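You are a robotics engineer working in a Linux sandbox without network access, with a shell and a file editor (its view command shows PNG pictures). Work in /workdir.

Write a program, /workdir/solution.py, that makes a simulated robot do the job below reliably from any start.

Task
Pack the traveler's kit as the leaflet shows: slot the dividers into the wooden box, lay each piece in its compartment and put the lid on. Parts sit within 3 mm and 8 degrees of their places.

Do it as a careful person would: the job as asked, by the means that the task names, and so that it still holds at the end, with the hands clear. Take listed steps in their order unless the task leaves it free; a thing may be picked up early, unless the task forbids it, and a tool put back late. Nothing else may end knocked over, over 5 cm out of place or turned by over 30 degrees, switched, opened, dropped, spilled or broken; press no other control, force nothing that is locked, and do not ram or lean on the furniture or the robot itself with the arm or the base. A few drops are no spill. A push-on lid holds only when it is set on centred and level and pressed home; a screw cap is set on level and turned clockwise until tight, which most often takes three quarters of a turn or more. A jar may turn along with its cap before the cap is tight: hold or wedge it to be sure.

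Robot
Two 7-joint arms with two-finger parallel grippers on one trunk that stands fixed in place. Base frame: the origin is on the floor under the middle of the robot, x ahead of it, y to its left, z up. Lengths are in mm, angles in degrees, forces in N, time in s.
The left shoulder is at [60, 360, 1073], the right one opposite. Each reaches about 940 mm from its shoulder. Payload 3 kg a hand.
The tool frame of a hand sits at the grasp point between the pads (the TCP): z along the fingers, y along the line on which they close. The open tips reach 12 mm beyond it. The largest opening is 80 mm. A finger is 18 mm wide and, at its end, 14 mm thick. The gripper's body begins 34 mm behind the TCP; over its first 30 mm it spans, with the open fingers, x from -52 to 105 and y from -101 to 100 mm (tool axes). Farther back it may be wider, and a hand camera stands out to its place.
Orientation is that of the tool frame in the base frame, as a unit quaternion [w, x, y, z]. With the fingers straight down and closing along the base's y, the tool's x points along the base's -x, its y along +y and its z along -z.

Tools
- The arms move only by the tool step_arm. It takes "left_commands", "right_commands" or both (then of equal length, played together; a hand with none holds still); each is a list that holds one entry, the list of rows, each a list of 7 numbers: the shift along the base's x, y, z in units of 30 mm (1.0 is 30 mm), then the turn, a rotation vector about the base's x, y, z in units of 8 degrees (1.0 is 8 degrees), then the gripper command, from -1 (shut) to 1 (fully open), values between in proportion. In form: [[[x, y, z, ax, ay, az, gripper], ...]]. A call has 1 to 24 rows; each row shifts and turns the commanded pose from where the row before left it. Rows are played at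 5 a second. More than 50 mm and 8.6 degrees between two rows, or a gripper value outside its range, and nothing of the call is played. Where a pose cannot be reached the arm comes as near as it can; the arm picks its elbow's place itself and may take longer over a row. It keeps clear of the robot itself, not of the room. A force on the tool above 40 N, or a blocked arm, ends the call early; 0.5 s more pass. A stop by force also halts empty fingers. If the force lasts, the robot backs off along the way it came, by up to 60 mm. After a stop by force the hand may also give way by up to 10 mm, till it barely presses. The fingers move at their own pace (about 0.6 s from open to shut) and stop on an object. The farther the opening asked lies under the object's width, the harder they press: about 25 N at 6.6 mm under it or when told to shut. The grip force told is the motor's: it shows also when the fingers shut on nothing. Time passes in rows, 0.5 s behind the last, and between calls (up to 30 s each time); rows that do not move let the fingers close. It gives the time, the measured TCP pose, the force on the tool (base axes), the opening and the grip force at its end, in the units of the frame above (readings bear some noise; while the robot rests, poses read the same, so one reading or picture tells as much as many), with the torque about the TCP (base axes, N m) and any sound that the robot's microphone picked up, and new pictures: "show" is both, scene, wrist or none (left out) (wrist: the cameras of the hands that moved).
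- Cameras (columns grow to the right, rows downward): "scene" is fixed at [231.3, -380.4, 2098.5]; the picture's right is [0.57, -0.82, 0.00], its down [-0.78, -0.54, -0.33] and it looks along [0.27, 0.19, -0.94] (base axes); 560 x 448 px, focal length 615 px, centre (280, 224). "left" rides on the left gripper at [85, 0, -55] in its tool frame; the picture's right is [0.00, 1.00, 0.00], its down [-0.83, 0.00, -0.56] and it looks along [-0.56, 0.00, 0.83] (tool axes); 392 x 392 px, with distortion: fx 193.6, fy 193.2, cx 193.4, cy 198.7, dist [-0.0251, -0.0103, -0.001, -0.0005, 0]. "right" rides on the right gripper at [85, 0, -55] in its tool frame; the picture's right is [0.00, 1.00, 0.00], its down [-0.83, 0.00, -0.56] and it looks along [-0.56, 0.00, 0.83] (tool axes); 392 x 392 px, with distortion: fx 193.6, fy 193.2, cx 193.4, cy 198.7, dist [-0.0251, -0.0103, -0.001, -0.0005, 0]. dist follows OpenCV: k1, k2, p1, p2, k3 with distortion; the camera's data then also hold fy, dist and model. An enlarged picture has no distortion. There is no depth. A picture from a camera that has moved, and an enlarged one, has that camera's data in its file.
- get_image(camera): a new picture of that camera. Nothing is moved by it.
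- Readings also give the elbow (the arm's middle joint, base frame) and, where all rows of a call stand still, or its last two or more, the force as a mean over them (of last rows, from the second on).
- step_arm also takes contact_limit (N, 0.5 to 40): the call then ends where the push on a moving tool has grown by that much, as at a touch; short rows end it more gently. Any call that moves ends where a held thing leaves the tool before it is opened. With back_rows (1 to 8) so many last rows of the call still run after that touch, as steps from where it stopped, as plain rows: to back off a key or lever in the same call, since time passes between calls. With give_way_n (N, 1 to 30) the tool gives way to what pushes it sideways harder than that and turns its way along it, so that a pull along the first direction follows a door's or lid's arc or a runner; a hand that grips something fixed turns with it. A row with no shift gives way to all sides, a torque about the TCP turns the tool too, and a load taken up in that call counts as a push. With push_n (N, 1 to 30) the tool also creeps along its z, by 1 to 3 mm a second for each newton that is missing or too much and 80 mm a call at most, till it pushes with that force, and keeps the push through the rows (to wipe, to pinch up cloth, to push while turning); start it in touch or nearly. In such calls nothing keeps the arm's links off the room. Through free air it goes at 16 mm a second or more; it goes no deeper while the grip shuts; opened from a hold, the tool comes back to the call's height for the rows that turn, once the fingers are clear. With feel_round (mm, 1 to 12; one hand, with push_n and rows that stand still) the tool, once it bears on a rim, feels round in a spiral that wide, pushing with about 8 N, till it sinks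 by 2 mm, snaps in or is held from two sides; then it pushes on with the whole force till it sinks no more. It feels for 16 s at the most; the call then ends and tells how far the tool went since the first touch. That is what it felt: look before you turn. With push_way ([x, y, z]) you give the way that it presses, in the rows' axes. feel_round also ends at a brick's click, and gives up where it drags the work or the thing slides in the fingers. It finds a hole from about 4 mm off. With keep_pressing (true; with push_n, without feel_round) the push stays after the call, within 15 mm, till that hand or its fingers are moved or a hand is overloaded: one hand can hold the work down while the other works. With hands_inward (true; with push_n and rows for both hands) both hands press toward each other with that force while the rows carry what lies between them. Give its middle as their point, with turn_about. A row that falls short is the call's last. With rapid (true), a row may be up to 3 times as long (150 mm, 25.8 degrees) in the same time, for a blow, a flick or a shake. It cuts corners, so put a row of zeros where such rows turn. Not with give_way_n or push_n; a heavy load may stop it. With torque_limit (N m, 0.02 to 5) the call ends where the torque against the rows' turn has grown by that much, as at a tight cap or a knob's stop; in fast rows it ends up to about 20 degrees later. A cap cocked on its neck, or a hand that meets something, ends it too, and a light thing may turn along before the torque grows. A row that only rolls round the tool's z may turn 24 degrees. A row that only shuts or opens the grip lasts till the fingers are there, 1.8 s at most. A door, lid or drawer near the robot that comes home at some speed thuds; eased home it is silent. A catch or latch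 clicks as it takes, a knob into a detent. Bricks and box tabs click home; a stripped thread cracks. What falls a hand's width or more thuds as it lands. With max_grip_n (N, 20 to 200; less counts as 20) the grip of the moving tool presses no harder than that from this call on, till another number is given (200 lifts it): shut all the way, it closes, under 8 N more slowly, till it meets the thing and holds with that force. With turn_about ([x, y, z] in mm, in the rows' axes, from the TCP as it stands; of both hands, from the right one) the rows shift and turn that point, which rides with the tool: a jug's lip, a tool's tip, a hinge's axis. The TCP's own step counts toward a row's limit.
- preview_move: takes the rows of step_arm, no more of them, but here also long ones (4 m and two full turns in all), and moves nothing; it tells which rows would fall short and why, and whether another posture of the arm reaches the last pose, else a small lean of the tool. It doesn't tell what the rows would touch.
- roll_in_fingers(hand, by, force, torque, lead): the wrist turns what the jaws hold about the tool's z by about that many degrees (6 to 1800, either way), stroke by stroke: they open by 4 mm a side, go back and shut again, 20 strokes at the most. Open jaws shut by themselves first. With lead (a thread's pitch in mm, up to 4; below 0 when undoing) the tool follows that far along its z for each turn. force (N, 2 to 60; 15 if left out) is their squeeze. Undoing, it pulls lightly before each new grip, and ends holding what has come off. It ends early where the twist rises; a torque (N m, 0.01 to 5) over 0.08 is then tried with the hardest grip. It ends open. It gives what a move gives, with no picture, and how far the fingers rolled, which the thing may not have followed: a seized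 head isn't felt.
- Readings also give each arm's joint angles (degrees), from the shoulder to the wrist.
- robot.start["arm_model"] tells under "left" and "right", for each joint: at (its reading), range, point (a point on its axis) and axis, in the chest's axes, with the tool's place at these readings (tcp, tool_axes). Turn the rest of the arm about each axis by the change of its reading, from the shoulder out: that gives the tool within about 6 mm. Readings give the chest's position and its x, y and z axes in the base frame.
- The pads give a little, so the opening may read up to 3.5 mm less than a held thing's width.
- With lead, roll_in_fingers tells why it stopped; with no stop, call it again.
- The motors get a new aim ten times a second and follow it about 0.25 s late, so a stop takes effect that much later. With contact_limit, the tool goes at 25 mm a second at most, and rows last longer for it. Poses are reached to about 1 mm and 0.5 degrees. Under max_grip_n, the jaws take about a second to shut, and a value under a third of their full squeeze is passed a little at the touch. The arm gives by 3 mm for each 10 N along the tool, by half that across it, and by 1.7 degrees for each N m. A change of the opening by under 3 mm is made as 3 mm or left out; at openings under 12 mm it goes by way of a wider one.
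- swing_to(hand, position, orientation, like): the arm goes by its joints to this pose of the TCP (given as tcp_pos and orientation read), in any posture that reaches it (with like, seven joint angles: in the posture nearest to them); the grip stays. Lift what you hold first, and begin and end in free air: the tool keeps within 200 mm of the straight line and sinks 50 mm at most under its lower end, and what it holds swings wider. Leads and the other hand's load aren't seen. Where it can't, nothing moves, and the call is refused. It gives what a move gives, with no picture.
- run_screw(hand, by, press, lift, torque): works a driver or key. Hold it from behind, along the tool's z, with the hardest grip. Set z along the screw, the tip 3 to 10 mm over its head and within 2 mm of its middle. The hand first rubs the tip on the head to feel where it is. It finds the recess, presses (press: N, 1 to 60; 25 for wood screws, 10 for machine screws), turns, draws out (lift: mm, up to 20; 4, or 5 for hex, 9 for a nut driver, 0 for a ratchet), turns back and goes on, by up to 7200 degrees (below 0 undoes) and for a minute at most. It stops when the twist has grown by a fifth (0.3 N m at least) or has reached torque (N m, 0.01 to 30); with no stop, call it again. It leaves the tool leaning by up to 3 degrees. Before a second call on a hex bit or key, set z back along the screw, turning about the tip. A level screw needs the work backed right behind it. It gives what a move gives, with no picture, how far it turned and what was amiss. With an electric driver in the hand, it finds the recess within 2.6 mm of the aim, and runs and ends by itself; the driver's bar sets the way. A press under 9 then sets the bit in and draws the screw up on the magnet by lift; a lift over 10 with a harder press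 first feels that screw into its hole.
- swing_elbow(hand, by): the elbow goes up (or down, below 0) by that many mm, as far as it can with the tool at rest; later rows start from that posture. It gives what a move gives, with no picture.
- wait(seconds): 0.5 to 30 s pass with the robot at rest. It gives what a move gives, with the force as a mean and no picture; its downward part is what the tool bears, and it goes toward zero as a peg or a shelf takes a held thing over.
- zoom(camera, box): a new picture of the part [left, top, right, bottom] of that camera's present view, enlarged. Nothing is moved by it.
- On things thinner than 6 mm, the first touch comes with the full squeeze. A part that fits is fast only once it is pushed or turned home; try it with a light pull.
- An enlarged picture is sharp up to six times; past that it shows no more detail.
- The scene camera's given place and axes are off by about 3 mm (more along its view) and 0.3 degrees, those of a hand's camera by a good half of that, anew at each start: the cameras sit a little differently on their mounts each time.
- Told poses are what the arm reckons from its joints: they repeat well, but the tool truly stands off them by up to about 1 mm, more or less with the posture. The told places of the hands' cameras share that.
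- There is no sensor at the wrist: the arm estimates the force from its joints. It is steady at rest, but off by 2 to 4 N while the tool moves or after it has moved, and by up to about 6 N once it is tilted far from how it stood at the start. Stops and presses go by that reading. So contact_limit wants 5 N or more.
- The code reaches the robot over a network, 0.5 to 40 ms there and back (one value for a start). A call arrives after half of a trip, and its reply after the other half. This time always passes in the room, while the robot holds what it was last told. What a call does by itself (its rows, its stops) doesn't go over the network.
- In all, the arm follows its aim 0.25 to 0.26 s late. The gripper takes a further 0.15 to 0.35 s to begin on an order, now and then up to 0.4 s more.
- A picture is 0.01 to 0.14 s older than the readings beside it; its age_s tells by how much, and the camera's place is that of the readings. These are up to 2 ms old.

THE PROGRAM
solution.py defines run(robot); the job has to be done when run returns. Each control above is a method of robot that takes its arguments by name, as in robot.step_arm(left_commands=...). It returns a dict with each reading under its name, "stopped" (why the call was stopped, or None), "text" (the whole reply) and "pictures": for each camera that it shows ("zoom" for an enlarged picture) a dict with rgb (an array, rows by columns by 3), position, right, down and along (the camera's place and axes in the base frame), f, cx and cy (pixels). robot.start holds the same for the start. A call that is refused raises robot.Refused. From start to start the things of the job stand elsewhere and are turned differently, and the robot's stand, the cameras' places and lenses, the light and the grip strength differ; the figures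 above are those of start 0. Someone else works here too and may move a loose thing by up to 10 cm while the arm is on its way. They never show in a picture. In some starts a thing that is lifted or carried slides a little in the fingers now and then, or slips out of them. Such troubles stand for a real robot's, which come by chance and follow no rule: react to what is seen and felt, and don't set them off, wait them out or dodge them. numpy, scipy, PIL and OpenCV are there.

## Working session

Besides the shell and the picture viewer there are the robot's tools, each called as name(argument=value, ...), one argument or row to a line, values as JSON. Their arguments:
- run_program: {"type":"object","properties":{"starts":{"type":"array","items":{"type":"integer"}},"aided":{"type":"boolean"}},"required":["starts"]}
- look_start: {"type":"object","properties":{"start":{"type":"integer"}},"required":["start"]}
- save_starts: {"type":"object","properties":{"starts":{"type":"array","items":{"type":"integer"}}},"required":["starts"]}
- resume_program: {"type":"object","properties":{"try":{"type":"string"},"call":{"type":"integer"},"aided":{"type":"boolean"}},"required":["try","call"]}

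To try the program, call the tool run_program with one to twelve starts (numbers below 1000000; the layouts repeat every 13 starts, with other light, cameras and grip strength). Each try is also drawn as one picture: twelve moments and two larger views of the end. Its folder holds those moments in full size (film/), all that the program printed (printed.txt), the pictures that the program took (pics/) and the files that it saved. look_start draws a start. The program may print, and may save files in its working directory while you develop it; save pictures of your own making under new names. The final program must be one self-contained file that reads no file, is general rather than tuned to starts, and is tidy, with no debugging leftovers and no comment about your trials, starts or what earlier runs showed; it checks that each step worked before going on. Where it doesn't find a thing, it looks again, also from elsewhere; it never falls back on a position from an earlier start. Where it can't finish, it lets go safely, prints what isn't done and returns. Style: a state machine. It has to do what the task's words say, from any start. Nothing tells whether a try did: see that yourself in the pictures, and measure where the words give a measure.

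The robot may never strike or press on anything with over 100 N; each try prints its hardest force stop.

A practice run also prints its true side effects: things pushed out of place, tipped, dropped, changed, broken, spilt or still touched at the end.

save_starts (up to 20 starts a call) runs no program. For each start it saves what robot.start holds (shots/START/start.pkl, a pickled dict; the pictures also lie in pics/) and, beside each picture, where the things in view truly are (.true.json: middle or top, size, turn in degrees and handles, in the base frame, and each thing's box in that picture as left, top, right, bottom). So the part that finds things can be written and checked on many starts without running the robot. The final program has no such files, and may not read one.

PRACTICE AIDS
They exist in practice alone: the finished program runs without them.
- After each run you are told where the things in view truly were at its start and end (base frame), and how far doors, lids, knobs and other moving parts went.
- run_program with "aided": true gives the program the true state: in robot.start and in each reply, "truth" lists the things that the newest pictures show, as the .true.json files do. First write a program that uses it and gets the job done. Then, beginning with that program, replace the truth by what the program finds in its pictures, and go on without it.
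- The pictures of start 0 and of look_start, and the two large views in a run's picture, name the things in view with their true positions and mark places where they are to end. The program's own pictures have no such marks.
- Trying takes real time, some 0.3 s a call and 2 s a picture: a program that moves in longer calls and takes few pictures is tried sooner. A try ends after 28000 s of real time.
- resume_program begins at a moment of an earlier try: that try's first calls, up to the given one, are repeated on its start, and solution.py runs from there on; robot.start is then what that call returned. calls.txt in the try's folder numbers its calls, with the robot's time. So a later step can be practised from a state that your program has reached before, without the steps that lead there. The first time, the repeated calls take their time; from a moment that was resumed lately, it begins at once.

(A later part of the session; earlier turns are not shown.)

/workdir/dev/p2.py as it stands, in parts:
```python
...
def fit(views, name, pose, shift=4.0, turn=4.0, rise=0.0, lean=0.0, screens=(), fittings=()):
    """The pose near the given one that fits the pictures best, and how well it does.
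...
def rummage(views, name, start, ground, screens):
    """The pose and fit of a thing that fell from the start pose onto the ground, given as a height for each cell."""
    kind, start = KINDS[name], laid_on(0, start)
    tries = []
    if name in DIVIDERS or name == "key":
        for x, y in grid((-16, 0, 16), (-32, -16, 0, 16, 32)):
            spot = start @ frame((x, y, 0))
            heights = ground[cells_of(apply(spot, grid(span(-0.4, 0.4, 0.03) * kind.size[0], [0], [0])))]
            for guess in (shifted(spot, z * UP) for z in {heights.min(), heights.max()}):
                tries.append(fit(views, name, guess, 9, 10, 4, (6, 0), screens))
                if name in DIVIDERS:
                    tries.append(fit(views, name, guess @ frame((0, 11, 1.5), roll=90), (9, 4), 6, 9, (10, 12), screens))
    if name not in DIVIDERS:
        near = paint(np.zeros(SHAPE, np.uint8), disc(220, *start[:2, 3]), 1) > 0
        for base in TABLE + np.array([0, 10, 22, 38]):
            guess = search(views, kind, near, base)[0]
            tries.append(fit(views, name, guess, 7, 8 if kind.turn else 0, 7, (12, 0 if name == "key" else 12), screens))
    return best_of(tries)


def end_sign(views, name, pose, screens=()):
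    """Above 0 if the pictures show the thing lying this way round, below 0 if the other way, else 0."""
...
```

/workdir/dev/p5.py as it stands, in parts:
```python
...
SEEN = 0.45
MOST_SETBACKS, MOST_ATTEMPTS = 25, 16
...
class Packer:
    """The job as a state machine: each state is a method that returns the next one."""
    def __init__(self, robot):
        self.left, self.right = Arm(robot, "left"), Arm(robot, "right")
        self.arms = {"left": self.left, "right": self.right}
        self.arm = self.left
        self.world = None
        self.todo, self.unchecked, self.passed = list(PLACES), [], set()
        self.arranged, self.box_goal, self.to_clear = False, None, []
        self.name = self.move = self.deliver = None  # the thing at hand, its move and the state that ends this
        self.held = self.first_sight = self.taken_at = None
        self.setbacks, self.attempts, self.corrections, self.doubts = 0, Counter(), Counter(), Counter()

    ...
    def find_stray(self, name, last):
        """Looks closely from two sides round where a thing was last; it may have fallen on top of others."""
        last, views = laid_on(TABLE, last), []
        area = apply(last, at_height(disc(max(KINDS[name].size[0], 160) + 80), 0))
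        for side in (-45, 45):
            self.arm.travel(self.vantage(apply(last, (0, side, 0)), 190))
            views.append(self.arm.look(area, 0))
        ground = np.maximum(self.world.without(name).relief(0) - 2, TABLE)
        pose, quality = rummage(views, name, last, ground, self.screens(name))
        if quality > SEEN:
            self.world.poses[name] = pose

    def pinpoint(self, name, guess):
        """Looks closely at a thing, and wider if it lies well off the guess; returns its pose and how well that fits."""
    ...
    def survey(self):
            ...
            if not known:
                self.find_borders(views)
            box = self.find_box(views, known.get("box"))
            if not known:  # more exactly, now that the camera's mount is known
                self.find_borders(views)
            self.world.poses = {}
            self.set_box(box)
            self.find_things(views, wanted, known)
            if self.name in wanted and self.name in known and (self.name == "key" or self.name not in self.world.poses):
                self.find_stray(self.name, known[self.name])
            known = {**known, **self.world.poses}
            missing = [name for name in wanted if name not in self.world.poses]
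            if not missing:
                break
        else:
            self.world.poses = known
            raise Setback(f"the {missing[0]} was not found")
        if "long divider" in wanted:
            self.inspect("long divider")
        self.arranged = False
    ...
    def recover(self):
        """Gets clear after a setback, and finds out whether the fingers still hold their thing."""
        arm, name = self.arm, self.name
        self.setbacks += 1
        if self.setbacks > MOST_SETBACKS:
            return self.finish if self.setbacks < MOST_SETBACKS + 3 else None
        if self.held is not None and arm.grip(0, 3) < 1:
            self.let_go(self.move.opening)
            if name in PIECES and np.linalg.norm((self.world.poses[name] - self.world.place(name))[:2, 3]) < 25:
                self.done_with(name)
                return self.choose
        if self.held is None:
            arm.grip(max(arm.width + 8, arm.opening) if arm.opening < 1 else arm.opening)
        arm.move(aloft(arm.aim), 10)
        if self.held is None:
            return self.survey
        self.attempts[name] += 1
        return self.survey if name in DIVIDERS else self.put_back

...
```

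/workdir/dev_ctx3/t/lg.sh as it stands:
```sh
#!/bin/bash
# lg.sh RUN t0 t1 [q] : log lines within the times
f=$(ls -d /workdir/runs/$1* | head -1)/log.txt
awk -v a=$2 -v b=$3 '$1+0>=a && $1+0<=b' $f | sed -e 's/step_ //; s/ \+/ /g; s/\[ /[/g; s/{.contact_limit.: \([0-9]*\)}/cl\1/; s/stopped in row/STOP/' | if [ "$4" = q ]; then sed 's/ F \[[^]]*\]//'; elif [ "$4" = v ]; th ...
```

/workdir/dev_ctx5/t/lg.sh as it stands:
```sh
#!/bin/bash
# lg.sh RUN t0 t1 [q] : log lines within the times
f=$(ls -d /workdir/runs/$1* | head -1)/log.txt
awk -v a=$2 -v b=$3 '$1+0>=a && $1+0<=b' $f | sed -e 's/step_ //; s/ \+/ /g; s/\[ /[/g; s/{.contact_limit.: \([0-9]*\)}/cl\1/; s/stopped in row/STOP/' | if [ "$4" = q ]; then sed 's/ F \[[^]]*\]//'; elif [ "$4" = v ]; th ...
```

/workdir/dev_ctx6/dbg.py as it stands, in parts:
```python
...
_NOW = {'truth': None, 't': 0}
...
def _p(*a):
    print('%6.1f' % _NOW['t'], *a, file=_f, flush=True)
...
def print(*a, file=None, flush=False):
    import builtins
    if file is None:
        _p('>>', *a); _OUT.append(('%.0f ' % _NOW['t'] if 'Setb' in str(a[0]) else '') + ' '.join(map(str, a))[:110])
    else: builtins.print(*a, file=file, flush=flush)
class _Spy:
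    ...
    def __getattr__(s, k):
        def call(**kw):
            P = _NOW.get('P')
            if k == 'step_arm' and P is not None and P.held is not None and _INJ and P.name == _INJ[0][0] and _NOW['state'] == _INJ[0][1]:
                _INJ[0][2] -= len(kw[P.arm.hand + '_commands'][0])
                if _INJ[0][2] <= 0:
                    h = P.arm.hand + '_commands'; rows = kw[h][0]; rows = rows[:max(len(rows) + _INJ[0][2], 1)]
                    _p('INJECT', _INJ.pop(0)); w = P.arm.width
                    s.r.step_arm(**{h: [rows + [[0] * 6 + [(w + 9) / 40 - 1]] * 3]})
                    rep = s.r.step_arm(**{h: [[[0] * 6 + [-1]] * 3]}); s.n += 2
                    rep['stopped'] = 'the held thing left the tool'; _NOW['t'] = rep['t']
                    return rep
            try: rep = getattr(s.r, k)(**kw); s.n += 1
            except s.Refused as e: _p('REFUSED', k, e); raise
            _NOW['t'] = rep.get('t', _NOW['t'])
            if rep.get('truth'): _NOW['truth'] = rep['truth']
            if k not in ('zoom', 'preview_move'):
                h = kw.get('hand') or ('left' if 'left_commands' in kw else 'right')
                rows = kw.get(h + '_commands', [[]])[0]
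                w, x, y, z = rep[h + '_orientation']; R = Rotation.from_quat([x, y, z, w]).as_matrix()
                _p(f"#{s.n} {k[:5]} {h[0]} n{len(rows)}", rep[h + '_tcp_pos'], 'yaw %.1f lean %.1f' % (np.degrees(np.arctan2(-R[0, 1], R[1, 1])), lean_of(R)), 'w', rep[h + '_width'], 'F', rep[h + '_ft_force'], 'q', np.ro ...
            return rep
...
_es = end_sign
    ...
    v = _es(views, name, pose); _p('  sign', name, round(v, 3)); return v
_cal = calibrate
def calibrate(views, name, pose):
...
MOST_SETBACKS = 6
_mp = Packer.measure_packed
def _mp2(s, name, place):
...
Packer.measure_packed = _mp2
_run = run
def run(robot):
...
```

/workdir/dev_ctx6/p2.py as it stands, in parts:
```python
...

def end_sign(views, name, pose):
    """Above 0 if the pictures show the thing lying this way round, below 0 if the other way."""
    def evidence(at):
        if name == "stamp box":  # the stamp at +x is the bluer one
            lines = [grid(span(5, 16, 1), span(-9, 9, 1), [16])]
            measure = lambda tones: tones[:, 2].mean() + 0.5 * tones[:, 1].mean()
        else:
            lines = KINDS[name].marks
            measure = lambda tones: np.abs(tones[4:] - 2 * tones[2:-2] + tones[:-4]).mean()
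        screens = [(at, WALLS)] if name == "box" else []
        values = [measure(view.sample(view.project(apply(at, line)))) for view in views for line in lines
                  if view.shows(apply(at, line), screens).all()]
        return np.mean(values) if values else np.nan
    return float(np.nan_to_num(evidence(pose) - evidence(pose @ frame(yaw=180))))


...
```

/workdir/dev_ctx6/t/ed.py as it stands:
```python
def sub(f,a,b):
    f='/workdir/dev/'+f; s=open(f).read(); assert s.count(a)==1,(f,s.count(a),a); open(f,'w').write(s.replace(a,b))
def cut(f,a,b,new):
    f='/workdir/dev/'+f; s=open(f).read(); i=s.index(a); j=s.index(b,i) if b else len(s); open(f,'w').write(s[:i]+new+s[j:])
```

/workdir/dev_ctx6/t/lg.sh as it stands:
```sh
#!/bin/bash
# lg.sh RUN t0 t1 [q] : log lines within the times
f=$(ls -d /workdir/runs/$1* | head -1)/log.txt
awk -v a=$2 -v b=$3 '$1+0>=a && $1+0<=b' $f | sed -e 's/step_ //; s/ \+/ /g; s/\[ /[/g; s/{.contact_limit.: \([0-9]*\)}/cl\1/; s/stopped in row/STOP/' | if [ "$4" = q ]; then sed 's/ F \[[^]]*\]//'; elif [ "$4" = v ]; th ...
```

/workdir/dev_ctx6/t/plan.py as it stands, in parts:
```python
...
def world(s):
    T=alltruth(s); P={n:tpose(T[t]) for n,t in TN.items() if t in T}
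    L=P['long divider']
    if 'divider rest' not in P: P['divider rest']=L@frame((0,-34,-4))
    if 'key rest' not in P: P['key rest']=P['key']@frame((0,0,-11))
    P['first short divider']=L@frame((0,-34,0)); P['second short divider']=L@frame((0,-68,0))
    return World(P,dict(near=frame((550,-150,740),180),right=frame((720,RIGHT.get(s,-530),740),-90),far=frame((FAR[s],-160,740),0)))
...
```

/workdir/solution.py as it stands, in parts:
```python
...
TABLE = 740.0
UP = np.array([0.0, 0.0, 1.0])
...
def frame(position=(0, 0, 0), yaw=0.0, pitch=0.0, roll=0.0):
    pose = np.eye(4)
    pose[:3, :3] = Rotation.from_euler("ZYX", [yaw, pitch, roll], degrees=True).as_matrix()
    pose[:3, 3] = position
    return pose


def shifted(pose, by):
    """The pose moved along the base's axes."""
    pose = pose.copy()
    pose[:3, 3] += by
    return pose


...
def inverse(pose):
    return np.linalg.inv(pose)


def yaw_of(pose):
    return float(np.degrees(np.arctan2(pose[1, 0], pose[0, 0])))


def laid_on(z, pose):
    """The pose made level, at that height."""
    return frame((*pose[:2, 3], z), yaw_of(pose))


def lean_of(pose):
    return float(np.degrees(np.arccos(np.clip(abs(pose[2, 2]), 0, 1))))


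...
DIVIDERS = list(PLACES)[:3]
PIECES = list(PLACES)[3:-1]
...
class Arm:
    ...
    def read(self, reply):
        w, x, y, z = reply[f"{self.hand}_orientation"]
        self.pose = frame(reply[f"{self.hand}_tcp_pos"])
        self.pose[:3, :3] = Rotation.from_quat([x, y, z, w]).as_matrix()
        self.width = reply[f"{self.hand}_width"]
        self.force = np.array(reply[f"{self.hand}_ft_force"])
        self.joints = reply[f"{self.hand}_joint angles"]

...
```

```bash
cd /workdir && cat dev/p0.py dev/p1.py
```

```text
"""Packs the traveler's kit: dividers into the box, each piece into its compartment, lid on.

Lengths are in mm and angles in degrees. A pose is a 4 x 4 matrix in the base frame; a thing's
own frame lies in the middle of its underside, with x along its length.
"""
import copy
import itertools
from collections import Counter
from dataclasses import dataclass

import cv2
import numpy as np
from scipy.spatial.transform import Rotation

TABLE = 740.0
UP = np.array([0.0, 0.0, 1.0])


# --------------------------------------------------------------------------------- geometry

def frame(position=(0, 0, 0), yaw=0.0, pitch=0.0, roll=0.0):
    pose = np.eye(4)
    pose[:3, :3] = Rotation.from_euler("ZYX", [yaw, pitch, roll], degrees=True).as_matrix()
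    pose[:3, 3] = position
    return pose


def shifted(pose, by):
    """The pose moved along the base's axes."""
    pose = pose.copy()
    pose[:3, 3] += by
    return pose


def apply(pose, points):
    return np.asarray(points, float) @ pose[:3, :3].T + pose[:3, 3]


def inverse(pose):
    return np.linalg.inv(pose)


def yaw_of(pose):
    return float(np.degrees(np.arctan2(pose[1, 0], pose[0, 0])))


def laid_on(z, pose):
    """The pose made level, at that height."""
    return frame((*pose[:2, 3], z), yaw_of(pose))


def same_way(pose, other):
    """The pose, turned end for end if it then points more like the other."""
    return pose @ frame(yaw=180 * (pose[:3, 0] @ other[:3, 0] < 0))


def lean_of(pose):
    return float(np.degrees(np.arccos(np.clip(abs(pose[2, 2]), 0, 1))))


def wrap(angle, period=360.0):
    return (angle + period / 2) % period - period / 2


def heading(angle):
    angle = np.radians(angle)
    return np.stack([np.cos(angle), np.sin(angle), 0 * angle], -1)


def rotation_vector(matrix):
    return Rotation.from_matrix(matrix).as_rotvec(degrees=True)


def turn_from(start, end):
    """The rotation vector, in the base's axes, that leads from one pose to the other."""
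    return rotation_vector(end[:3, :3] @ start[:3, :3].T)


def rotation_matrix(vector):
    return Rotation.from_rotvec(vector, degrees=True).as_matrix()


def unit(vectors):
    return vectors / np.maximum(np.linalg.norm(vectors, axis=-1, keepdims=True), 1e-9)


def grid(*axes):
    return np.stack(np.meshgrid(*axes, indexing="ij"), -1).reshape(-1, len(axes)).astype(float)


def span(low, high, step):
    return np.linspace(low, high, int(np.ceil(abs(high - low) / step)) + 1)


def oblong(length, width, x=0.0, y=0.0):
    return np.array([[-1, -1], [1, -1], [1, 1], [-1, 1]]) * [length / 2, width / 2] + [x, y]


def disc(diameter, x=0.0, y=0.0):
    return heading(np.arange(0, 360, 7.5))[:, :2] * diameter / 2 + [x, y]


def at_height(outline, z):
    return np.column_stack([outline, np.full(len(outline), float(z))])


# ------------------------------------------------------------------------------- the things

def rim(outline, z, step, side=1, face=1):
    """Edge points round an outline, as rows of point, tangent and the normals of the two faces there.

    side is 1 for an outer wall and -1 for an inner one; face is 1 for a top edge and -1 for a foot.
    """
    legs = np.roll(outline, -1, axis=0) - outline
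    ends = np.concatenate([[0], np.cumsum(np.linalg.norm(legs, axis=1))])
    if len(outline) == 4:
        way = np.concatenate([np.linspace(a, b, 2 * max(int((b - a) / step), 4) + 1)[1::2]
                              for a, b in zip(ends, ends[1:])])
    else:
        way = np.arange(step / 2, ends[-1], step)
    leg = np.searchsorted(ends, way) - 1
    tangents = unit(legs[leg])
    points = outline[leg] + tangents * (way - ends[leg])[:, None]
    return np.hstack([at_height(points, z), at_height(tangents, 0),
                      at_height(side * tangents[:, ::-1] * [1, -1], 0), at_height(0 * points, face)])


def prism(outline, height, step):
    """The edges of a body that stands on this outline."""
    edges = [rim(outline, height, step), rim(outline, 0, 2 * step, face=-1)]
    if len(outline) == 4:
        edges += [[[x, y, z, *UP, np.sign(x), 0, 0, 0, np.sign(y), 0]]
                  for x, y in outline for z in np.linspace(2, height - 2, 6)]
    return np.vstack(edges)


def block(length, width, top, x=0.0, y=0.0, bottom=0.0):
    return x, y, length, width, bottom, top


@dataclass
class Kind:
    """What a thing looks like.

    patches: (outline, colour, weight) in the plane at the height face; each is painted over those before.
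    turn: the turn after which the patches repeat, 0 for a round thing.
    marks: lines of points across a detail that tells one end from the other.
    golden: whether it glints, so that its edges are told by their yellow alone.
    """
    size: tuple
    edges: np.ndarray
    face: float
    patches: list
    turn: float = 180.0
    round: bool = False
    blocks: list = None
    marks: list = ()
    golden: bool = False

    def __post_init__(self):
        self.blocks = self.blocks or [block(*self.size)]

    def outline(self, margin=0.0):
        length, width = self.size[0] + 2 * margin, self.size[1] + 2 * margin
        return disc(length) if self.round else oblong(length, width)


def flat_piece(size, colour, edges=(), patches=(), marks=()):
    outline = oblong(*size[:2])
    return Kind(size, np.vstack([prism(outline, size[2], 1.5), *edges]), size[2],
                [(oblong(size[0] + 18, size[1] + 18), colour, -1), (outline, colour, 1), *patches], marks=marks)


def tape(colour):
    edges = np.vstack([prism(disc(35.2), 15, 1.2), rim(disc(25), 15, 1.2, side=-1)])
    patches = [(disc(52), colour, -1), (disc(35), colour, 1.2), (disc(22), colour, -0.4)]
    return Kind((35, 35, 15), edges, 15, patches, turn=0, round=True)


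SEAL = np.interp(np.arange(360), np.arange(0, 360, 6), [  # a wax seal's radius, degree by degree
    174, 174, 173, 170, 168, 166, 165, 164, 164, 164, 164, 164, 163, 162, 161, 161, 161, 162, 163, 166,
    168, 170, 171, 171, 169, 167, 163, 160, 157, 155, 156, 162, 170, 177, 179, 174, 169, 166, 164, 164,
    164, 164, 165, 166, 167, 168, 167, 167, 165, 163, 160, 158, 157, 157, 158, 161, 164, 168, 171, 173], period=360) / 10


def tin(colour):
    seal = heading(np.arange(0, 360, 6))[:, :2] * SEAL[::6, None]
    edges = np.vstack([prism(disc(39.7), 12.5, 1.5), rim(seal, 14, 0.8)])
    return Kind((40, 40, 16), edges, 14, [(disc(50), colour, -1.3), (disc(32), colour, 1)], turn=0, round=True)


def divider(length, notches=()):
    patches = [(oblong(length + 14, 20), "wood", -1), (oblong(length, 5), "wood", 1)]
    return Kind((length, 3, 22), prism(oblong(length, 3), 22, 1.5), 22, patches,
                marks=[grid(span(x - 5, x + 5, 0.4), [0], [22]) for x in notches])


def key():
    bow = disc(1) * [15.4, 18] + [30.1, 0]
    hole = disc(1)[::-1] * [9.2, 12.2] + [30.1, 0]
    shaft, bit = rim(oblong(49, 3.9, -13.4), 2.2, 1.2), rim(oblong(6.8, 5.8, -31.1, -4.9), 4, 1)
    edges = np.vstack([shaft[shaft[:, 6] < 0.5], bit[bit[:, 7] < 0.5], rim(bow, 2.2, 1), rim(hole, 2.2, 1)])
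    patches = [(oblong(92, 30), "wood", -1), (oblong(76, 5), "wood", 1), (bow, "wood", 1), (hole, "wood", -1)]
    return Kind((76, 18, 4.5), edges, 2.2, patches, turn=360, golden=True,
                blocks=[block(76, 5, 4.5), block(16, 19, 4, 30.1), block(8, 7, 4.5, -31, -5)])


FLOOR, RIB_TOP, RIM, LIP = 5.0, 26.0, 40.0, 6.0
CROSS_SLOTS = (-45.0, 24.0)
WALLS = [block(237, 6, RIM, 0, 70.5), block(237, 6, RIM, 0, -70.5),
         block(6, 147, RIM, 115.5), block(6, 147, RIM, -115.5)]
RIBS = [block(12, 5, RIB_TOP, x, y) for x in CROSS_SLOTS for y in (-65, 65)]
RIBS += [block(5, 12, RIB_TOP, x) for x in (-110, 110)]
KNOB, KNOB_TOP = 22.0, 32.0

KINDS = {
    "box": Kind((237, 147, RIM),
                np.vstack([rim(oblong(237, 147), RIM, 4), rim(oblong(225, 135), RIM, 4, side=-1),
                           rim(oblong(225, 135), FLOOR, 7, side=-1, face=-1), rim(oblong(237, 147), 0, 7, face=-1)]),
                20, [(oblong(275, 185), "red", -1), (oblong(222, 132), "red", 1.4)],
                blocks=[*WALLS, *RIBS, block(237, 147, FLOOR)],
                marks=[grid(span(x - 8, x + 8, 0.5), [y], [RIB_TOP]) for x in CROSS_SLOTS for y in (-64.5, 64.5)]),
    "lid": Kind((237, 147, 11), np.vstack([rim(oblong(237, 147), 11, 4), rim(oblong(214, 124), 11, 4)]),
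                11, [(oblong(262, 172), "wood", -0.5), (oblong(237, 147), "wood", 1), (oblong(214, 124), "wood", -0.5),
                     (oblong(214, 124), "white", 0.5)],
                blocks=[block(237, 147, 11), block(KNOB, KNOB, KNOB_TOP)]),
    "divider rest": Kind((110, 100, 12),
                         np.vstack([rim(oblong(110, 100), 4, 3), rim(oblong(12, 100, -40), 12, 3),
                                    rim(oblong(12, 100, 40), 12, 3)]),
                         8, [(oblong(140, 130), "wood", -1), (oblong(110, 100), "wood", 1.2)],
                         blocks=[block(110, 100, 4), block(12, 100, 12, -40), block(12, 100, 12, 40)]),
    "key rest": Kind((70, 32, 11),
                     np.vstack([rim(oblong(70, 32), 3, 2), rim(oblong(8, 31, -27), 11, 2), rim(oblong(8, 31, 27), 11, 2)]),
                     7, [(oblong(92, 52), "wood", -1), (oblong(70, 32), "wood", 1)],
                     blocks=[block(70, 32, 3), block(8, 32, 11, -27), block(8, 32, 11, 27)]),
    "long divider": divider(224, CROSS_SLOTS),
    "first short divider": divider(134),
    "second short divider": divider(134),
    "bee tin": tin("wood"),
    "tree tin": tin("green"),
    "teal tape": tape("teal"),
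    "stamp box": flat_piece((46, 33, 15.7), "blue", [rim(oblong(19.1, 25.1, x), 16, 2) for x in (-10.6, 10.6)],
                            [(oblong(39, 24), "blue", -0.3)]),
    "pink tickets": flat_piece((63.6, 31.6, 16), "pink", marks=[grid([x], span(-8, 8, 0.4), [16]) for x in (-24, -23)]),
    "manila tags": flat_piece((70, 35, 14.7), "yellow", marks=[grid([-27], span(-7, 7, 0.4), [15])]),
    "red tape": tape("red"),
    "key": key(),
}

PLACES = {  # in the box's frame, in the leaflet's order
    "long divider": frame((0, 0, FLOOR)),
    "first short divider": frame((CROSS_SLOTS[0], 0, FLOOR), 90),
    "second short divider": frame((CROSS_SLOTS[1], 0, FLOOR), 90),
    "bee tin": frame((-79.5, 34.5, FLOOR)),
    "tree tin": frame((-79.5, -34.5, FLOOR)),
    "teal tape": frame((-10.5, 34.5, FLOOR)),
    "stamp box": frame((-10.5, -34.5, FLOOR)),
    "pink tickets": frame((69, 34.5, FLOOR)),
    "manila tags": frame((69, -34.5, FLOOR)),
    "red tape": frame((-10.5, 34.5, FLOOR + 15)),
    "key": frame((69, -34.5, FLOOR + 14.7)),
    "lid": frame((0, 0, RIM - LIP)),
}
DIVIDERS = list(PLACES)[:3]
PIECES = list(PLACES)[3:-1]
LIES_ON = {"red tape": "teal tape", "key": "manila tags"}
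```

```bash
cd /workdir && cp -r dev dev_ctx7 && cat dev/t/ed.py && cat > /tmp/e.py <<'EOF'
exec(open('/workdir/dev/t/ed.py').read())
cut('dbg.py', '_mp = Packer.measure_packed', '_run = run', '''_mp = Packer.pinpoint
def _mp2(s, name, place):
    pose, q = _mp(s, name, place)
    if _NOW['state'] == 'verify':
        off = inverse(place) @ pose
        if q < SEEN - 0.1: print(name[:6], 'unseen')
        else:
            _p('  off', name, off[:3, 3].round(1), '%.1f lean %.1f' % (yaw_of(off), lean_of(off)))
            if name in PIECES and (np.hypot(*off[:2, 3]) > 1.95 or abs(yaw_of(off)) > 5.2): print('%.0f' % _NOW['t'], name[:4], off[:2, 3].round(1), round(yaw_of(off)))
    return pose, q
Packer.pinpoint = _mp2
''')
sub('dbg.py', '''def end_sign(views, name, pose):
    v = _es(views, name, pose);''', '''def end_sign(views, name, pose, *a):
    v = _es(views, name, pose, *a);''')
sub('dbg.py', "if k not in ('zoom', 'preview_move'):", "if k not in ('zoom', 'preview_move', 'wait'):")
sub('dbg.py', '_cal = calibrate', '''_sm = seal_moved
def seal_moved(*a):
    v = _sm(*a); _p('  seal moved', v); return v
_cal = calibrate''')
sub('p5.py', "self.setbacks, self.attempts, self.corrections, self.doubts = 0, Counter(), Counter(), Counter()",
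 "self.setbacks, self.attempts, self.corrections, self.doubts = Counter(), Counter(), Counter(), Counter()")
sub('p5.py', '''        self.setbacks += 1
        if self.setbacks > MOST_SETBACKS:
            return self.finish if self.setbacks < MOST_SETBACKS + 3 else None
''', '''        self.setbacks[name] += 1
        excess = sum(self.setbacks.values()) - MOST_SETBACKS
        if excess > 0:
            return self.finish if excess < 3 else None
''')
sub('p5.py', '''            if self.name in wanted and self.name in known and (self.name == "key" or self.name not in self.world.poses):
                self.find_stray(self.name, known[self.name])
            known = {**known, **self.world.poses}
''', '''            known, name = {**known, **self.world.poses}, self.name
            elusive = name == "key" or name not in self.world.poses or name in PIECES and self.setbacks[name] > 2
            if name in wanted and name in known and elusive:
                self.find_stray(name, known[name])
                known.update(self.world.poses)
''')
sub('p5.py', '''        if quality > SEEN:
            self.world.poses[name] = pose

    def pinpoint''', '''        if quality > SEEN:
            self.world.poses[name] = laid_on(TABLE, pose) if pose[2, 3] < TABLE + 3 and lean_of(pose) < 4 else pose

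    def pinpoint''')
sub('p2.py', '''            for guess in (shifted(spot, z * UP) for z in {heights.min(), heights.max()}):
                tries.append(fit(views, name, guess, 9, 10, 4, (6, 0), screens))
                if name in DIVIDERS:
                    tries.append(fit(views, name, guess @ frame((0, 11, 1.5), roll=90), (9, 4), 6, 9, (10, 12), screens))
''', '''            tries += [fit(views, name, shifted(spot, z * UP), 9, 10, 4, (6, 0), screens) for z in {heights.min(), heights.max()}]
''')
EOF
python3 /tmp/e.py && dev/build.sh dbg && python3 -m pyflakes solution.py 2>/dev/null | head; grep -n "setbacks" dev/t/simplan.py; cat dev/t/simplan.py | head -70
```

```text
def sub(f,a,b):
    f='/workdir/dev/'+f; s=open(f).read(); assert s.count(a)==1,(f,s.count(a),a); open(f,'w').write(s.replace(a,b))
def cut(f,a,b,new):
    f='/workdir/dev/'+f; s=open(f).read(); i=s.index(a); j=s.index(b,i) if b else len(s); open(f,'w').write(s[:i]+new+s[j:])
2103 ../solution.py
7:        s.name=s.move=s.deliver=s.held=None; s.setbacks,s.attempts,s.corrections,s.doubts=0,Counter(),Counter(),Counter()
39:        s.setbacks+=1; return s.survey if s.setbacks<4 else None
# runs the real state machine with teleporting actions, noise and random shoves
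exec(open('/workdir/dev/t/plan.py').read().split("\nif __name__")[0])
class Sim(Packer):
    def __init__(s,w,rng,shove):
        s.world=w; s.rng=rng; s.log=[]; s.shove=shove
        s.todo,s.unchecked,s.passed=list(PLACES),[],set(); s.arranged,s.box_goal,s.to_clear=False,None,[]
        s.name=s.move=s.deliver=s.held=None; s.setbacks,s.attempts,s.corrections,s.doubts=0,Counter(),Counter(),Counter()
        s.arm=type('A',(),dict(calibrated=True))(); s.true={n:p.copy() for n,p in w.poses.items()}
    def use(s,h): pass
    def noisy(s,n): s.world.poses[n]=s.true[n]@frame((*s.rng.normal(0,.7,2),0),s.rng.normal(0,.3))
    def inspect(s,n): s.noisy(n)
    def do_shove(s,n):
        for _ in range(300):
            p=shifted(s.true[n],s.rng.uniform(50,100)*heading(s.rng.uniform(0,360)))@frame(yaw=s.rng.uniform(-15,15))
            others=s.world.without(n,*(s.packed() if n=='box' else []))
            m=np.zeros(SHAPE,np.uint8); paint(m,footprint(n,p,8),1); m=m>0
            if (others.relief(0)[m]<TABLE+2).all() and (s.world.inset[m]>0).all() and p[1,3]>s.world.wall+55 and reach_to(p)<900:
                s.true[n]=p; s.log.append(f'SHOVE {n[:5]}->{p[:2,3].round()}'); return True
    def fetch(s):
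        if s.shove and s.name==s.shove[0]:
            n=s.shove[1]; s.shove=None
            if s.do_shove(n): return s.survey
        return s.deliver
    def survey(s):
        for n in s.true:
            if n not in s.packed(): s.noisy(n)
        s.set_box(s.world.poses['box']); s.arranged=False; return s.choose
    def stage(s):
        m,n=s.move,s.name; tw=s.world.fetching(n)[0][3]
        s.true[n]=s.world.poses[n]=laid_on(740,m.leave@inverse(m.take)@s.world.poses[n]@frame(yaw=tw)); s.log.append(f'stage {n[:4]} t{lean_of(m.take):.0f}'); return s.choose
    def drag(s):
        m,n=s.move,s.name; s.true[n]=s.world.poses[n]=m.leave@inverse(m.take)@s.world.poses[n]; s.log.append(f'PULL {n[:4]} t{lean_of(m.take):.0f}'); return s.choose
    def slide_box(s):
        if not s.world.sliding(s.box_goal): raise Setback('no way to box')
        s.log.append('slide'); s.true['box']=s.box_goal@frame((*s.rng.normal(0,1.5,2),0),s.rng.normal(0,.5)); s.set_box(s.true['box']); s.box_goal=None; return s.choose
    def lay(s): s.todo.remove(s.name); s.set_box(s.world.poses['box']); return s.choose
    level=fit_lid=lay
    def recover(s):
        s.setbacks+=1; return s.survey if s.setbacks<4 else None
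    def finish(s): return None
def trial(k):
    rng=np.random.default_rng(k); w=world(k%13); w.borders['right'][1,3]+=rng.choice([-2,0,2,2,4]); w=World(w.poses,w.borders)
    n=rng.choice(PIECES[:-1]); shove=None if k<13 else (n,n) if rng.random()<.75 else (rng.choice(DIVIDERS),'box')
    P=Sim(w,rng,shove); st=P.survey; t0=time.time()
    while st:
        try: st=st()
        except Setback as e: P.log.append('!!'+str(e)); st=P.recover
    return P,time.time()-t0
if __name__=='__main__':
    for k in eval(sys.argv[1]):
        P,t=trial(k); print(k,k%13,'FAIL '+P.todo[0] if P.todo else 'ok','%.0fs'%t,'; '.join(P.log),flush=True)
```

run_program(
  starts=[42,47,55,56],
  aided=true,
)

```text
start 42: the program ran to its end; ended at 850 s after 714 calls; force stops 1, the hardest at 40 N; side effects: none; picture: runs/029_start42/film.png
truly, at the start (base frame, mm): keepsake box middle [775.0, -130.0, 760.0], turned -90.0 degrees; long divider middle [667.0, 100.0, 755.0], turned -83.0 degrees; short divider middle [600.0, 92.0, 755.0], turned -83.0 degrees; short divider middle [634.0, 96.0, 755.0], turned -83.0 degrees; bee seal tin middle [902.0, -206.0, 748.0], turned -170.0 degrees; tree seal tin middle [643.0, -263.0, 748.0], turned -152.0 degrees; teal washi tape middle [916.0, -462.0, 747.0], turned -75.0 degrees; postage stamp box middle [790.0, -375.0, 748.0], turned -126.0 degrees; pink ticket bundle middle [647.0, -409.0, 748.0], turned -55.0 degrees; manila tag bundle middle [857.0, -303.0, 747.0], turned 94.0 degrees; red washi tape middle [778.0, -442.0, 747.0], turned 156.0 degrees; little brass key middle [605.0, -123.0, 753.0], turned -56.0 degrees; keepsake box lid middle [799.0, 139.0, 756.0], turned -89.0 degrees; divider rest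 middle [634.0, 96.0, 746.0], turned -83.0 degrees; teal box inner wall middle [735.0, 327.0, 741.0], turned to -0.0 degrees (shut 90.0, open 0.0); teal box left front ear middle [607.0, 387.0, 741.0], turned to -0.0 degrees (shut 90.0, open 0.0)
truly, at the end (base frame, mm): keepsake box middle [753.0, -138.0, 760.0], turned -85.0 degrees; long divider middle [752.0, -138.0, 756.0], turned -85.0 degrees; short divider middle [754.0, -162.0, 756.0], turned -176.0 degrees; short divider middle [749.0, -93.0, 756.0], turned -175.0 degrees; bee seal tin middle [780.0, -57.0, 753.0], turned -85.0 degrees; tree seal tin middle [712.0, -61.0, 753.0], turned -82.0 degrees; teal washi tape middle [787.0, -124.0, 752.0], turned -178.0 degrees; postage stamp box middle [717.0, -130.0, 753.0], turned -85.0 degrees; manila tag bundle middle [724.0, -208.0, 752.0], turned -86.0 degrees; little brass key middle [725.0, -209.0, 762.0], turned -86.0 degrees; keepsake box lid middle [753.0, -138.0, 790.0], turned -86.0 degrees; teal box left front ear middle [607.0, 387.0, 741.0], turned to -0.0 degrees (shut 90.0, open 0.0); teal box left side middle [606.0, 489.0, 741.0], turned to 0.0 degrees (shut 90.0, open 0.0); key rest middle [604.0, -123.0, 745.0], turned -56.0 degrees; teal box left back ear middle [607.0, 590.0, 741.0], turned to 0.0 degrees (shut 90.0, open 0.0); teal box front wall middle [735.0, 387.0, 741.0], turned to -0.0 degrees (shut 90.0, open 0.0)
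truly, parts that move: teal box inner wall turns from 90 (shut) to 0 (open) degrees: -0 at the start, -0 to -0 on the way, -0 at the end; teal box left front ear turns from 90 (shut) to 0 (open) degrees: -0 at the start, -0 to -0 on the way, -0 at the end; teal box left side turns from 90 (shut) to 0 (open) degrees: 0 at the start, 0 to 0 on the way, 0 at the end; teal box left back ear turns from 90 (shut) to 0 (open) degrees: 0 at the start, 0 to 0 on the way, 0 at the end; teal box wall top turns from 90 (shut) to 0 (open) degrees: -0 at the start, -0 to -0 on the way, -0 at the end; teal box front wall turns from 90 (shut) to 0 (open) degrees: -0 at the start, -0 to -0 on the way, -0 at the end
256 Setback: the held thing slipped out of the fingers.
370 tree [0.3 0.1] 7
384 tree [-0.7  1.1] 6
719 key [-5.5  1.7] -1
pics 150 cpu 27

start 47: the program ran to its end; ended at 848 s after 684 calls; force stops 0; side effects: none; picture: runs/029_start47/film.png
truly, at the start (base frame, mm): keepsake box middle [813.0, -147.0, 760.0], turned -80.0 degrees; long divider middle [665.0, 130.0, 755.0], turned -90.0 degrees; short divider middle [597.0, 129.0, 755.0], turned -90.0 degrees; short divider middle [631.0, 129.0, 755.0], turned -90.0 degrees; bee seal tin middle [715.0, -478.0, 748.0], turned -172.0 degrees; tree seal tin middle [795.0, -369.0, 748.0], turned 5.0 degrees; teal washi tape middle [791.0, -434.0, 747.0], turned -143.0 degrees; postage stamp box middle [655.0, -57.0, 748.0], turned 104.0 degrees; pink ticket bundle middle [605.0, -291.0, 748.0], turned -173.0 degrees; manila tag bundle middle [930.0, -338.0, 747.0], turned 133.0 degrees; red washi tape middle [855.0, -444.0, 747.0], turned 23.0 degrees; little brass key middle [618.0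, -169.0, 753.0], turned -98.0 degrees; keepsake box lid middle [805.0, 127.0, 756.0], turned -94.0 degrees; divider rest middle [631.0, 129.0, 746.0], turned -90.0 degrees; key rest middle [617.0, -168.0, 745.0], turned -98.0 degrees; teal box left front ear middle [607.0, 387.0, 741.0], turned to -0.0 degrees (shut 90.0, open 0.0)
truly, at the end (base frame, mm): keepsake box middle [768.0, -171.0, 760.0], turned -59.0 degrees; long divider middle [768.0, -171.0, 756.0], turned -59.0 degrees; short divider middle [780.0, -192.0, 756.0], turned -149.0 degrees; short divider middle [745.0, -133.0, 756.0], turned -149.0 degrees; tree seal tin middle [697.0, -121.0, 753.0], turned -58.0 degrees; teal washi tape middle [792.0, -145.0, 752.0], turned 158.0 degrees; postage stamp box middle [733.0, -181.0, 753.0], turned -59.0 degrees; pink ticket bundle middle [833.0, -212.0, 753.0], turned -59.0 degrees; manila tag bundle middle [775.0, -248.0, 752.0], turned -58.0 degrees; red washi tape middle [792.0, -144.0, 767.0], turned 127.0 degrees; little brass key middle [775.0, -248.0, 762.0], turned -58.0 degrees; keepsake box lid middle [769.0, -171.0, 790.0], turned -59.0 degrees; key rest middle [617.0, -168.0, 745.0], turned -98.0 degrees; teal box left front ear middle [607.0, 387.0, 741.0], turned to -0.0 degrees (shut 90.0, open 0.0); teal box left side middle [606.0, 489.0, 741.0], turned to 0.0 degrees (shut 90.0, open 0.0); teal box left back ear middle [607.0, 590.0, 741.0], turned to 0.0 degrees (shut 90.0, open 0.0)
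truly, parts that move: teal box left front ear turns from 90 (shut) to 0 (open) degrees: -0 at the start, -0 to -0 on the way, -0 at the end; teal box left side turns from 90 (shut) to 0 (open) degrees: 0 at the start, 0 to 0 on the way, 0 at the end; teal box left back ear turns from 90 (shut) to 0 (open) degrees: 0 at the start, 0 to 0 on the way, 0 at the end; teal box inner wall turns from 90 (shut) to 0 (open) degrees: -0 at the start, -0 to -0 on the way, -0 at the end; teal box wall top turns from 90 (shut) to 0 (open) degrees: -0 at the start, -0 to -0 on the way, -0 at the end
74 Setback: the fingers did not get the box's wall.
752 Setback: no way to the lid was found.
pics 140 cpu 29

start 55: the program ran to its end; ended at 751 s after 618 calls; force stops 0; side effects: none; picture: runs/029_start55/film.png
truly, at the start (base frame, mm): keepsake box middle [775.0, -130.0, 760.0], turned -90.0 degrees; long divider middle [667.0, 100.0, 755.0], turned -83.0 degrees; short divider middle [600.0, 92.0, 755.0], turned -83.0 degrees; short divider middle [634.0, 96.0, 755.0], turned -83.0 degrees; bee seal tin middle [902.0, -206.0, 748.0], turned -170.0 degrees; tree seal tin middle [643.0, -263.0, 748.0], turned -152.0 degrees; teal washi tape middle [916.0, -462.0, 747.0], turned -75.0 degrees; postage stamp box middle [790.0, -375.0, 748.0], turned -126.0 degrees; pink ticket bundle middle [647.0, -409.0, 748.0], turned -55.0 degrees; manila tag bundle middle [857.0, -303.0, 747.0], turned 94.0 degrees; red washi tape middle [778.0, -442.0, 747.0], turned 156.0 degrees; little brass key middle [605.0, -123.0, 753.0], turned -56.0 degrees; keepsake box lid middle [799.0, 139.0, 756.0], turned -89.0 degrees; divider rest middle [634.0, 96.0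, 746.0], turned -83.0 degrees; teal box inner wall middle [735.0, 327.0, 741.0], turned to -0.0 degrees (shut 90.0, open 0.0); teal box left front ear middle [607.0, 387.0, 741.0], turned to -0.0 degrees (shut 90.0, open 0.0)
truly, at the end (base frame, mm): keepsake box middle [737.0, -142.0, 760.0], turned -81.0 degrees; long divider middle [737.0, -142.0, 756.0], turned -81.0 degrees; short divider middle [741.0, -166.0, 756.0], turned -171.0 degrees; short divider middle [730.0, -98.0, 756.0], turned -171.0 degrees; bee seal tin middle [759.0, -58.0, 753.0], turned -81.0 degrees; manila tag bundle middle [714.0, -215.0, 752.0], turned -80.0 degrees; little brass key middle [715.0, -217.0, 762.0], turned -81.0 degrees; keepsake box lid middle [737.0, -142.0, 790.0], turned -81.0 degrees; teal box left front ear middle [607.0, 387.0, 741.0], turned to -0.0 degrees (shut 90.0, open 0.0); teal box left side middle [606.0, 489.0, 741.0], turned to 0.0 degrees (shut 90.0, open 0.0); key rest middle [604.0, -123.0, 745.0], turned -56.0 degrees; teal box left back ear middle [607.0, 590.0, 741.0], turned to 0.0 degrees (shut 90.0, open 0.0); teal box front wall middle [735.0, 387.0, 741.0], turned to -0.0 degrees (shut 90.0, open 0.0); teal box middle [735.0, 489.0, 741.0], turned 0.0 degrees; teal box wall top middle [735.0, 357.0, 741.0], turned to -0.0 degrees (shut 90.0, open 0.0); teal box inner wall middle [735.0, 327.0, 741.0], turned to -0.0 degrees (shut 90.0, open 0.0)
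truly, parts that move: teal box inner wall turns from 90 (shut) to 0 (open) degrees: -0 at the start, -0 to -0 on the way, -0 at the end; teal box left front ear turns from 90 (shut) to 0 (open) degrees: -0 at the start, -0 to -0 on the way, -0 at the end; teal box left side turns from 90 (shut) to 0 (open) degrees: 0 at the start, 0 to 0 on the way, 0 at the end; teal box left back ear turns from 90 (shut) to 0 (open) degrees: 0 at the start, 0 to 0 on the way, 0 at the end; teal box wall top turns from 90 (shut) to 0 (open) degrees: -0 at the start, -0 to -0 on the way, -0 at the end; teal box front wall turns from 90 (shut) to 0 (open) degrees: -0 at the start, -0 to -0 on the way, -0 at the end

pics 132 cpu 22

start 56: the program ran to its end; ended at 753 s after 627 calls; force stops 0; side effects: none; picture: runs/029_start56/film.png
truly, at the start (base frame, mm): keepsake box middle [740.0, -222.0, 760.0], turned -91.0 degrees; long divider middle [683.0, 70.0, 755.0], turned -88.0 degrees; short divider middle [615.0, 68.0, 755.0], turned -88.0 degrees; short divider middle [649.0, 69.0, 755.0], turned -88.0 degrees; bee seal tin middle [881.0, -251.0, 748.0], turned 26.0 degrees; tree seal tin middle [606.0, -402.0, 748.0], turned -94.0 degrees; teal washi tape middle [809.0, -517.0, 747.0], turned 174.0 degrees; postage stamp box middle [644.0, -583.0, 748.0], turned 174.0 degrees; pink ticket bundle middle [856.0, -423.0, 748.0], turned 136.0 degrees; manila tag bundle middle [683.0, -411.0, 747.0], turned 3.0 degrees; red washi tape middle [780.0, -452.0, 747.0], turned 159.0 degrees; little brass key middle [609.0, -237.0, 753.0], turned -112.0 degrees; keepsake box lid middle [823.0, 61.0, 756.0], turned -94.0 degrees; divider rest middle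 [649.0, 69.0, 746.0], turned -88.0 degrees; teal box left front ear middle [607.0, 287.0, 741.0], turned to -0.0 degrees (shut 90.0, open 0.0); teal box inner wall middle [735.0, 227.0, 741.0], turned to -0.0 degrees (shut 90.0, open 0.0)
truly, at the end (base frame, mm): keepsake box middle [739.0, -222.0, 760.0], turned -91.0 degrees; long divider middle [739.0, -222.0, 756.0], turned -90.0 degrees; short divider middle [739.0, -246.0, 756.0], turned 180.0 degrees; short divider middle [739.0, -177.0, 756.0], turned 180.0 degrees; bee seal tin middle [774.0, -143.0, 753.0], turned -91.0 degrees; tree seal tin middle [705.0, -142.0, 753.0], turned -91.0 degrees; teal washi tape middle [774.0, -210.0, 752.0], turned -126.0 degrees; pink ticket bundle middle [773.0, -290.0, 753.0], turned -90.0 degrees; manila tag bundle middle [704.0, -290.0, 752.0], turned -90.0 degrees; red washi tape middle [774.0, -211.0, 767.0], turned -142.0 degrees; little brass key middle [705.0, -291.0, 762.0], turned -91.0 degrees; keepsake box lid middle [739.0, -221.0, 790.0], turned 89.0 degrees; key rest middle [609.0, -235.0, 745.0], turned -112.0 degrees; teal box left side middle [606.0, 389.0, 741.0], turned to 0.0 degrees (shut 90.0, open 0.0); teal box left back ear middle [607.0, 490.0, 741.0], turned to 0.0 degrees (shut 90.0, open 0.0); teal box left front ear middle [607.0, 287.0, 741.0], turned to -0.0 degrees (shut 90.0, open 0.0)
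truly, parts that move: teal box left front ear turns from 90 (shut) to 0 (open) degrees: -0 at the start, -0 to -0 on the way, -0 at the end; teal box inner wall turns from 90 (shut) to 0 (open) degrees: -0 at the start, -0 to -0 on the way, -0 at the end; teal box left side turns from 90 (shut) to 0 (open) degrees: 0 at the start, 0 to 0 on the way, 0 at the end; teal box left back ear turns from 90 (shut) to 0 (open) degrees: 0 at the start, 0 to 0 on the way, 0 at the end; teal box wall top turns from 90 (shut) to 0 (open) degrees: -0 at the start, -0 to -0 on the way, -0 at the end
216 Setback: the fingers met something on their way down to the bee tin.
312 Setback: the bee tin has moved in the fingers.
pics 136 cpu 24
```

```bash
cd /workdir && python3 dev/t/ev.py 029; grep -n -i "force\b\|blocked" runs/029_start42/log.txt | grep -v contact_limit | cut -c1-260 | head; W=200 dev/t/lg.sh 029_start42 244 262 q
```

```text
29_start42 bee  0.0,0.2>0.7,0.1 T0.8,-1.3/0 | tree 0.3,0.1>-1.1,-0.1 T-0.5,-0.4/3 | teal -0.3,0.1 T0.3,0.4 | stam -0.1,-0.4>-0.0,-0.4 T-0.3,-0.8/0 | pink 0.7,-0.0>0.7,-0.0 T-0.2,-0.7/0 | mani -0.9,0.4>-0.9,0.3 T-1.5,0.2/0 | red  -1.5,-0.3>-1.6,-0.3 T-2.0,-1.4 | key -5.5,1.7>-1.1,0.3 T-0.4,1.1/0
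29_start47 bee  -0.6,-1.1>-0.5,-1.0 T0.2,-1.3/0 | tree -0.7,-0.1>-0.7,-0.2 T-0.1,-0.2/0 | teal 0.3,-0.5 T0.4,0.9 | stam 0.7,-0.1>0.7,-0.0 T0.8,-0.6/0 | pink -0.4,-0.5>-0.4,-0.3 T-0.2,-0.3/0 | mani 0.8,0.4>0.9,0.4 T0.5,0.6/0 | red  -0.1,0.1>-0.1,0.1 T-0.1,0.0 | key -0.5,-0.1 T0.5,0.6/0
29_start55 bee  -0.4,-0.2>-0.4,0.4 T-0.0,0.4/0 | tree -0.3,-0.9>-0.3,-0.7 T0.0,-0.5/0 | teal -1.3,-0.1 T-0.9,0.8 | stam 0.0,0.2>0.1,0.2 T0.0,0.7/0 | pink 0.5,-0.1>0.5,-0.3 T0.3,0.1/0 | mani -0.6,0.3>-0.5,0.4 T-0.5,0.3/0 | red  0.5,-0.1>0.5,-0.1 T0.7,-0.5 | key 0.6,-0.2 T1.6,1.0/0
29_start56 bee  -0.2,-0.2>-0.3,0.1 T0.3,0.0/0 | tree 0.2,-0.5>0.1,-0.7 T-0.3,-0.1/0 | teal -1.1,0.1 T-0.6,-0.5 | stam 0.5,0.3>0.5,0.3 T-0.3,0.4/0 | pink -0.5,-0.0>-0.6,0.2 T-1.2,-0.0/0 | mani -0.6,0.7>-0.6,0.6 T-0.8,1.0/0 | red  -0.3,0.8>-0.3,0.8 T-0.7,0.4 | key 0.1,-0.0 T0.3,1.0/0
416: 433.6 #348 step_ r n1 [913.8, -460.0, 758.7] yaw 139.9 lean 32.8 w 32.5 F [-0.4, -0.3, 0.5] q [1, 80, -13, 44, -16, 31, -126, -373]  stopped in row 1 (right hand): the force on the tool passed its limit at 40 N (the readings are from after the stop); the 
 244.1 #186 swing r n0 [809.8, -203.8, 928.0] yaw 179.9 lean 18.1 w 49.6 q [16, 39, -4, 88, -2, 35, -166, -295] 
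 245.3 #187 r n3 [901.0, -204.4, 927.4] yaw 179.9 lean 20.8 w 49.6 q [12, 60, -3, 53, -2, 47, -167, -296] 
 246.6 #188 r n4 [901.6, -204.5, 830.7] yaw 179.9 lean 21.0 w 49.6 q [12, 69, -2, 50, -3, 40, -166, -296] 
 247.6 fit43 bee tin v[35] q0.89 [901.7 -205.4 740. ] -170.0/0.0 moved [1.4 0.8 0. ] -0.0 err [-0.3 0.6 0. ] 0.0 tilt 0
 247.6 sign bee tin 0.0
 249.0 #191 r n4 [899.4, -205.8, 779.6] yaw -180.0 lean 21.0 w 49.6 q [12, 76, -2, 45, -4, 38, -166, -297] 
 250.7 #192 r n6 [899.8, -205.3, 761.9] yaw 179.9 lean 21.0 w 49.6 q [12, 80, -2, 40, -4, 39, -166, -297] cl10 
 252.3 #193 r n1 [899.9, -205.4, 761.8] yaw 179.9 lean 21.0 w 38.3 q [12, 80, -2, 40, -4, 39, -166, -297] 
 253.6 #194 r n4 [899.7, -205.5, 776.5] yaw 179.9 lean 21.0 w 38.3 q [12, 77, -1, 44, -4, 39, -166, -297] 
 253.6 STATE stage bee tin
 254.7 #195 r n3 [899.8, -204.8, 830.4] yaw 179.9 lean 20.9 w 38.3 q [13, 69, -3, 51, -2, 40, -167, -293] 
 256.0 #196 r n5 [836.8, -205.8, 830.8] yaw 179.9 lean 19.3 w 0.0 q [14, 53, -3, 79, -3, 29, -165, -291] STOP 4 (right hand): the held thing left the tool; the commanded pose is now the measured one 
 256.0 SETBACK the held thing slipped out of the fingers
 256.0 >> Setback: the held thing slipped out of the fingers.
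 256.0 STATE recover bee tin
 257.1 #197 r n3 [836.9, -205.7, 830.9] yaw 179.9 lean 19.2 w 0.0 q [14, 53, -3, 79, -3, 29, -165, -291] 
 258.6 #198 r n3 [836.9, -205.8, 830.8] yaw 179.9 lean 19.2 w 49.9 q [14, 53, -3, 79, -3, 29, -165, -291] 
 259.3 #199 r n1 [836.9, -205.8, 830.8] yaw 179.9 lean 19.2 w 49.9 q [14, 53, -3, 79, -3, 29, -165, -291] 
 260.0 #200 r n1 [836.9, -205.8, 830.9] yaw 179.9 lean 19.2 w 49.9 q [14, 53, -3, 79, -3, 29, -165, -291] 
 260.0 STATE survey bee tin
```

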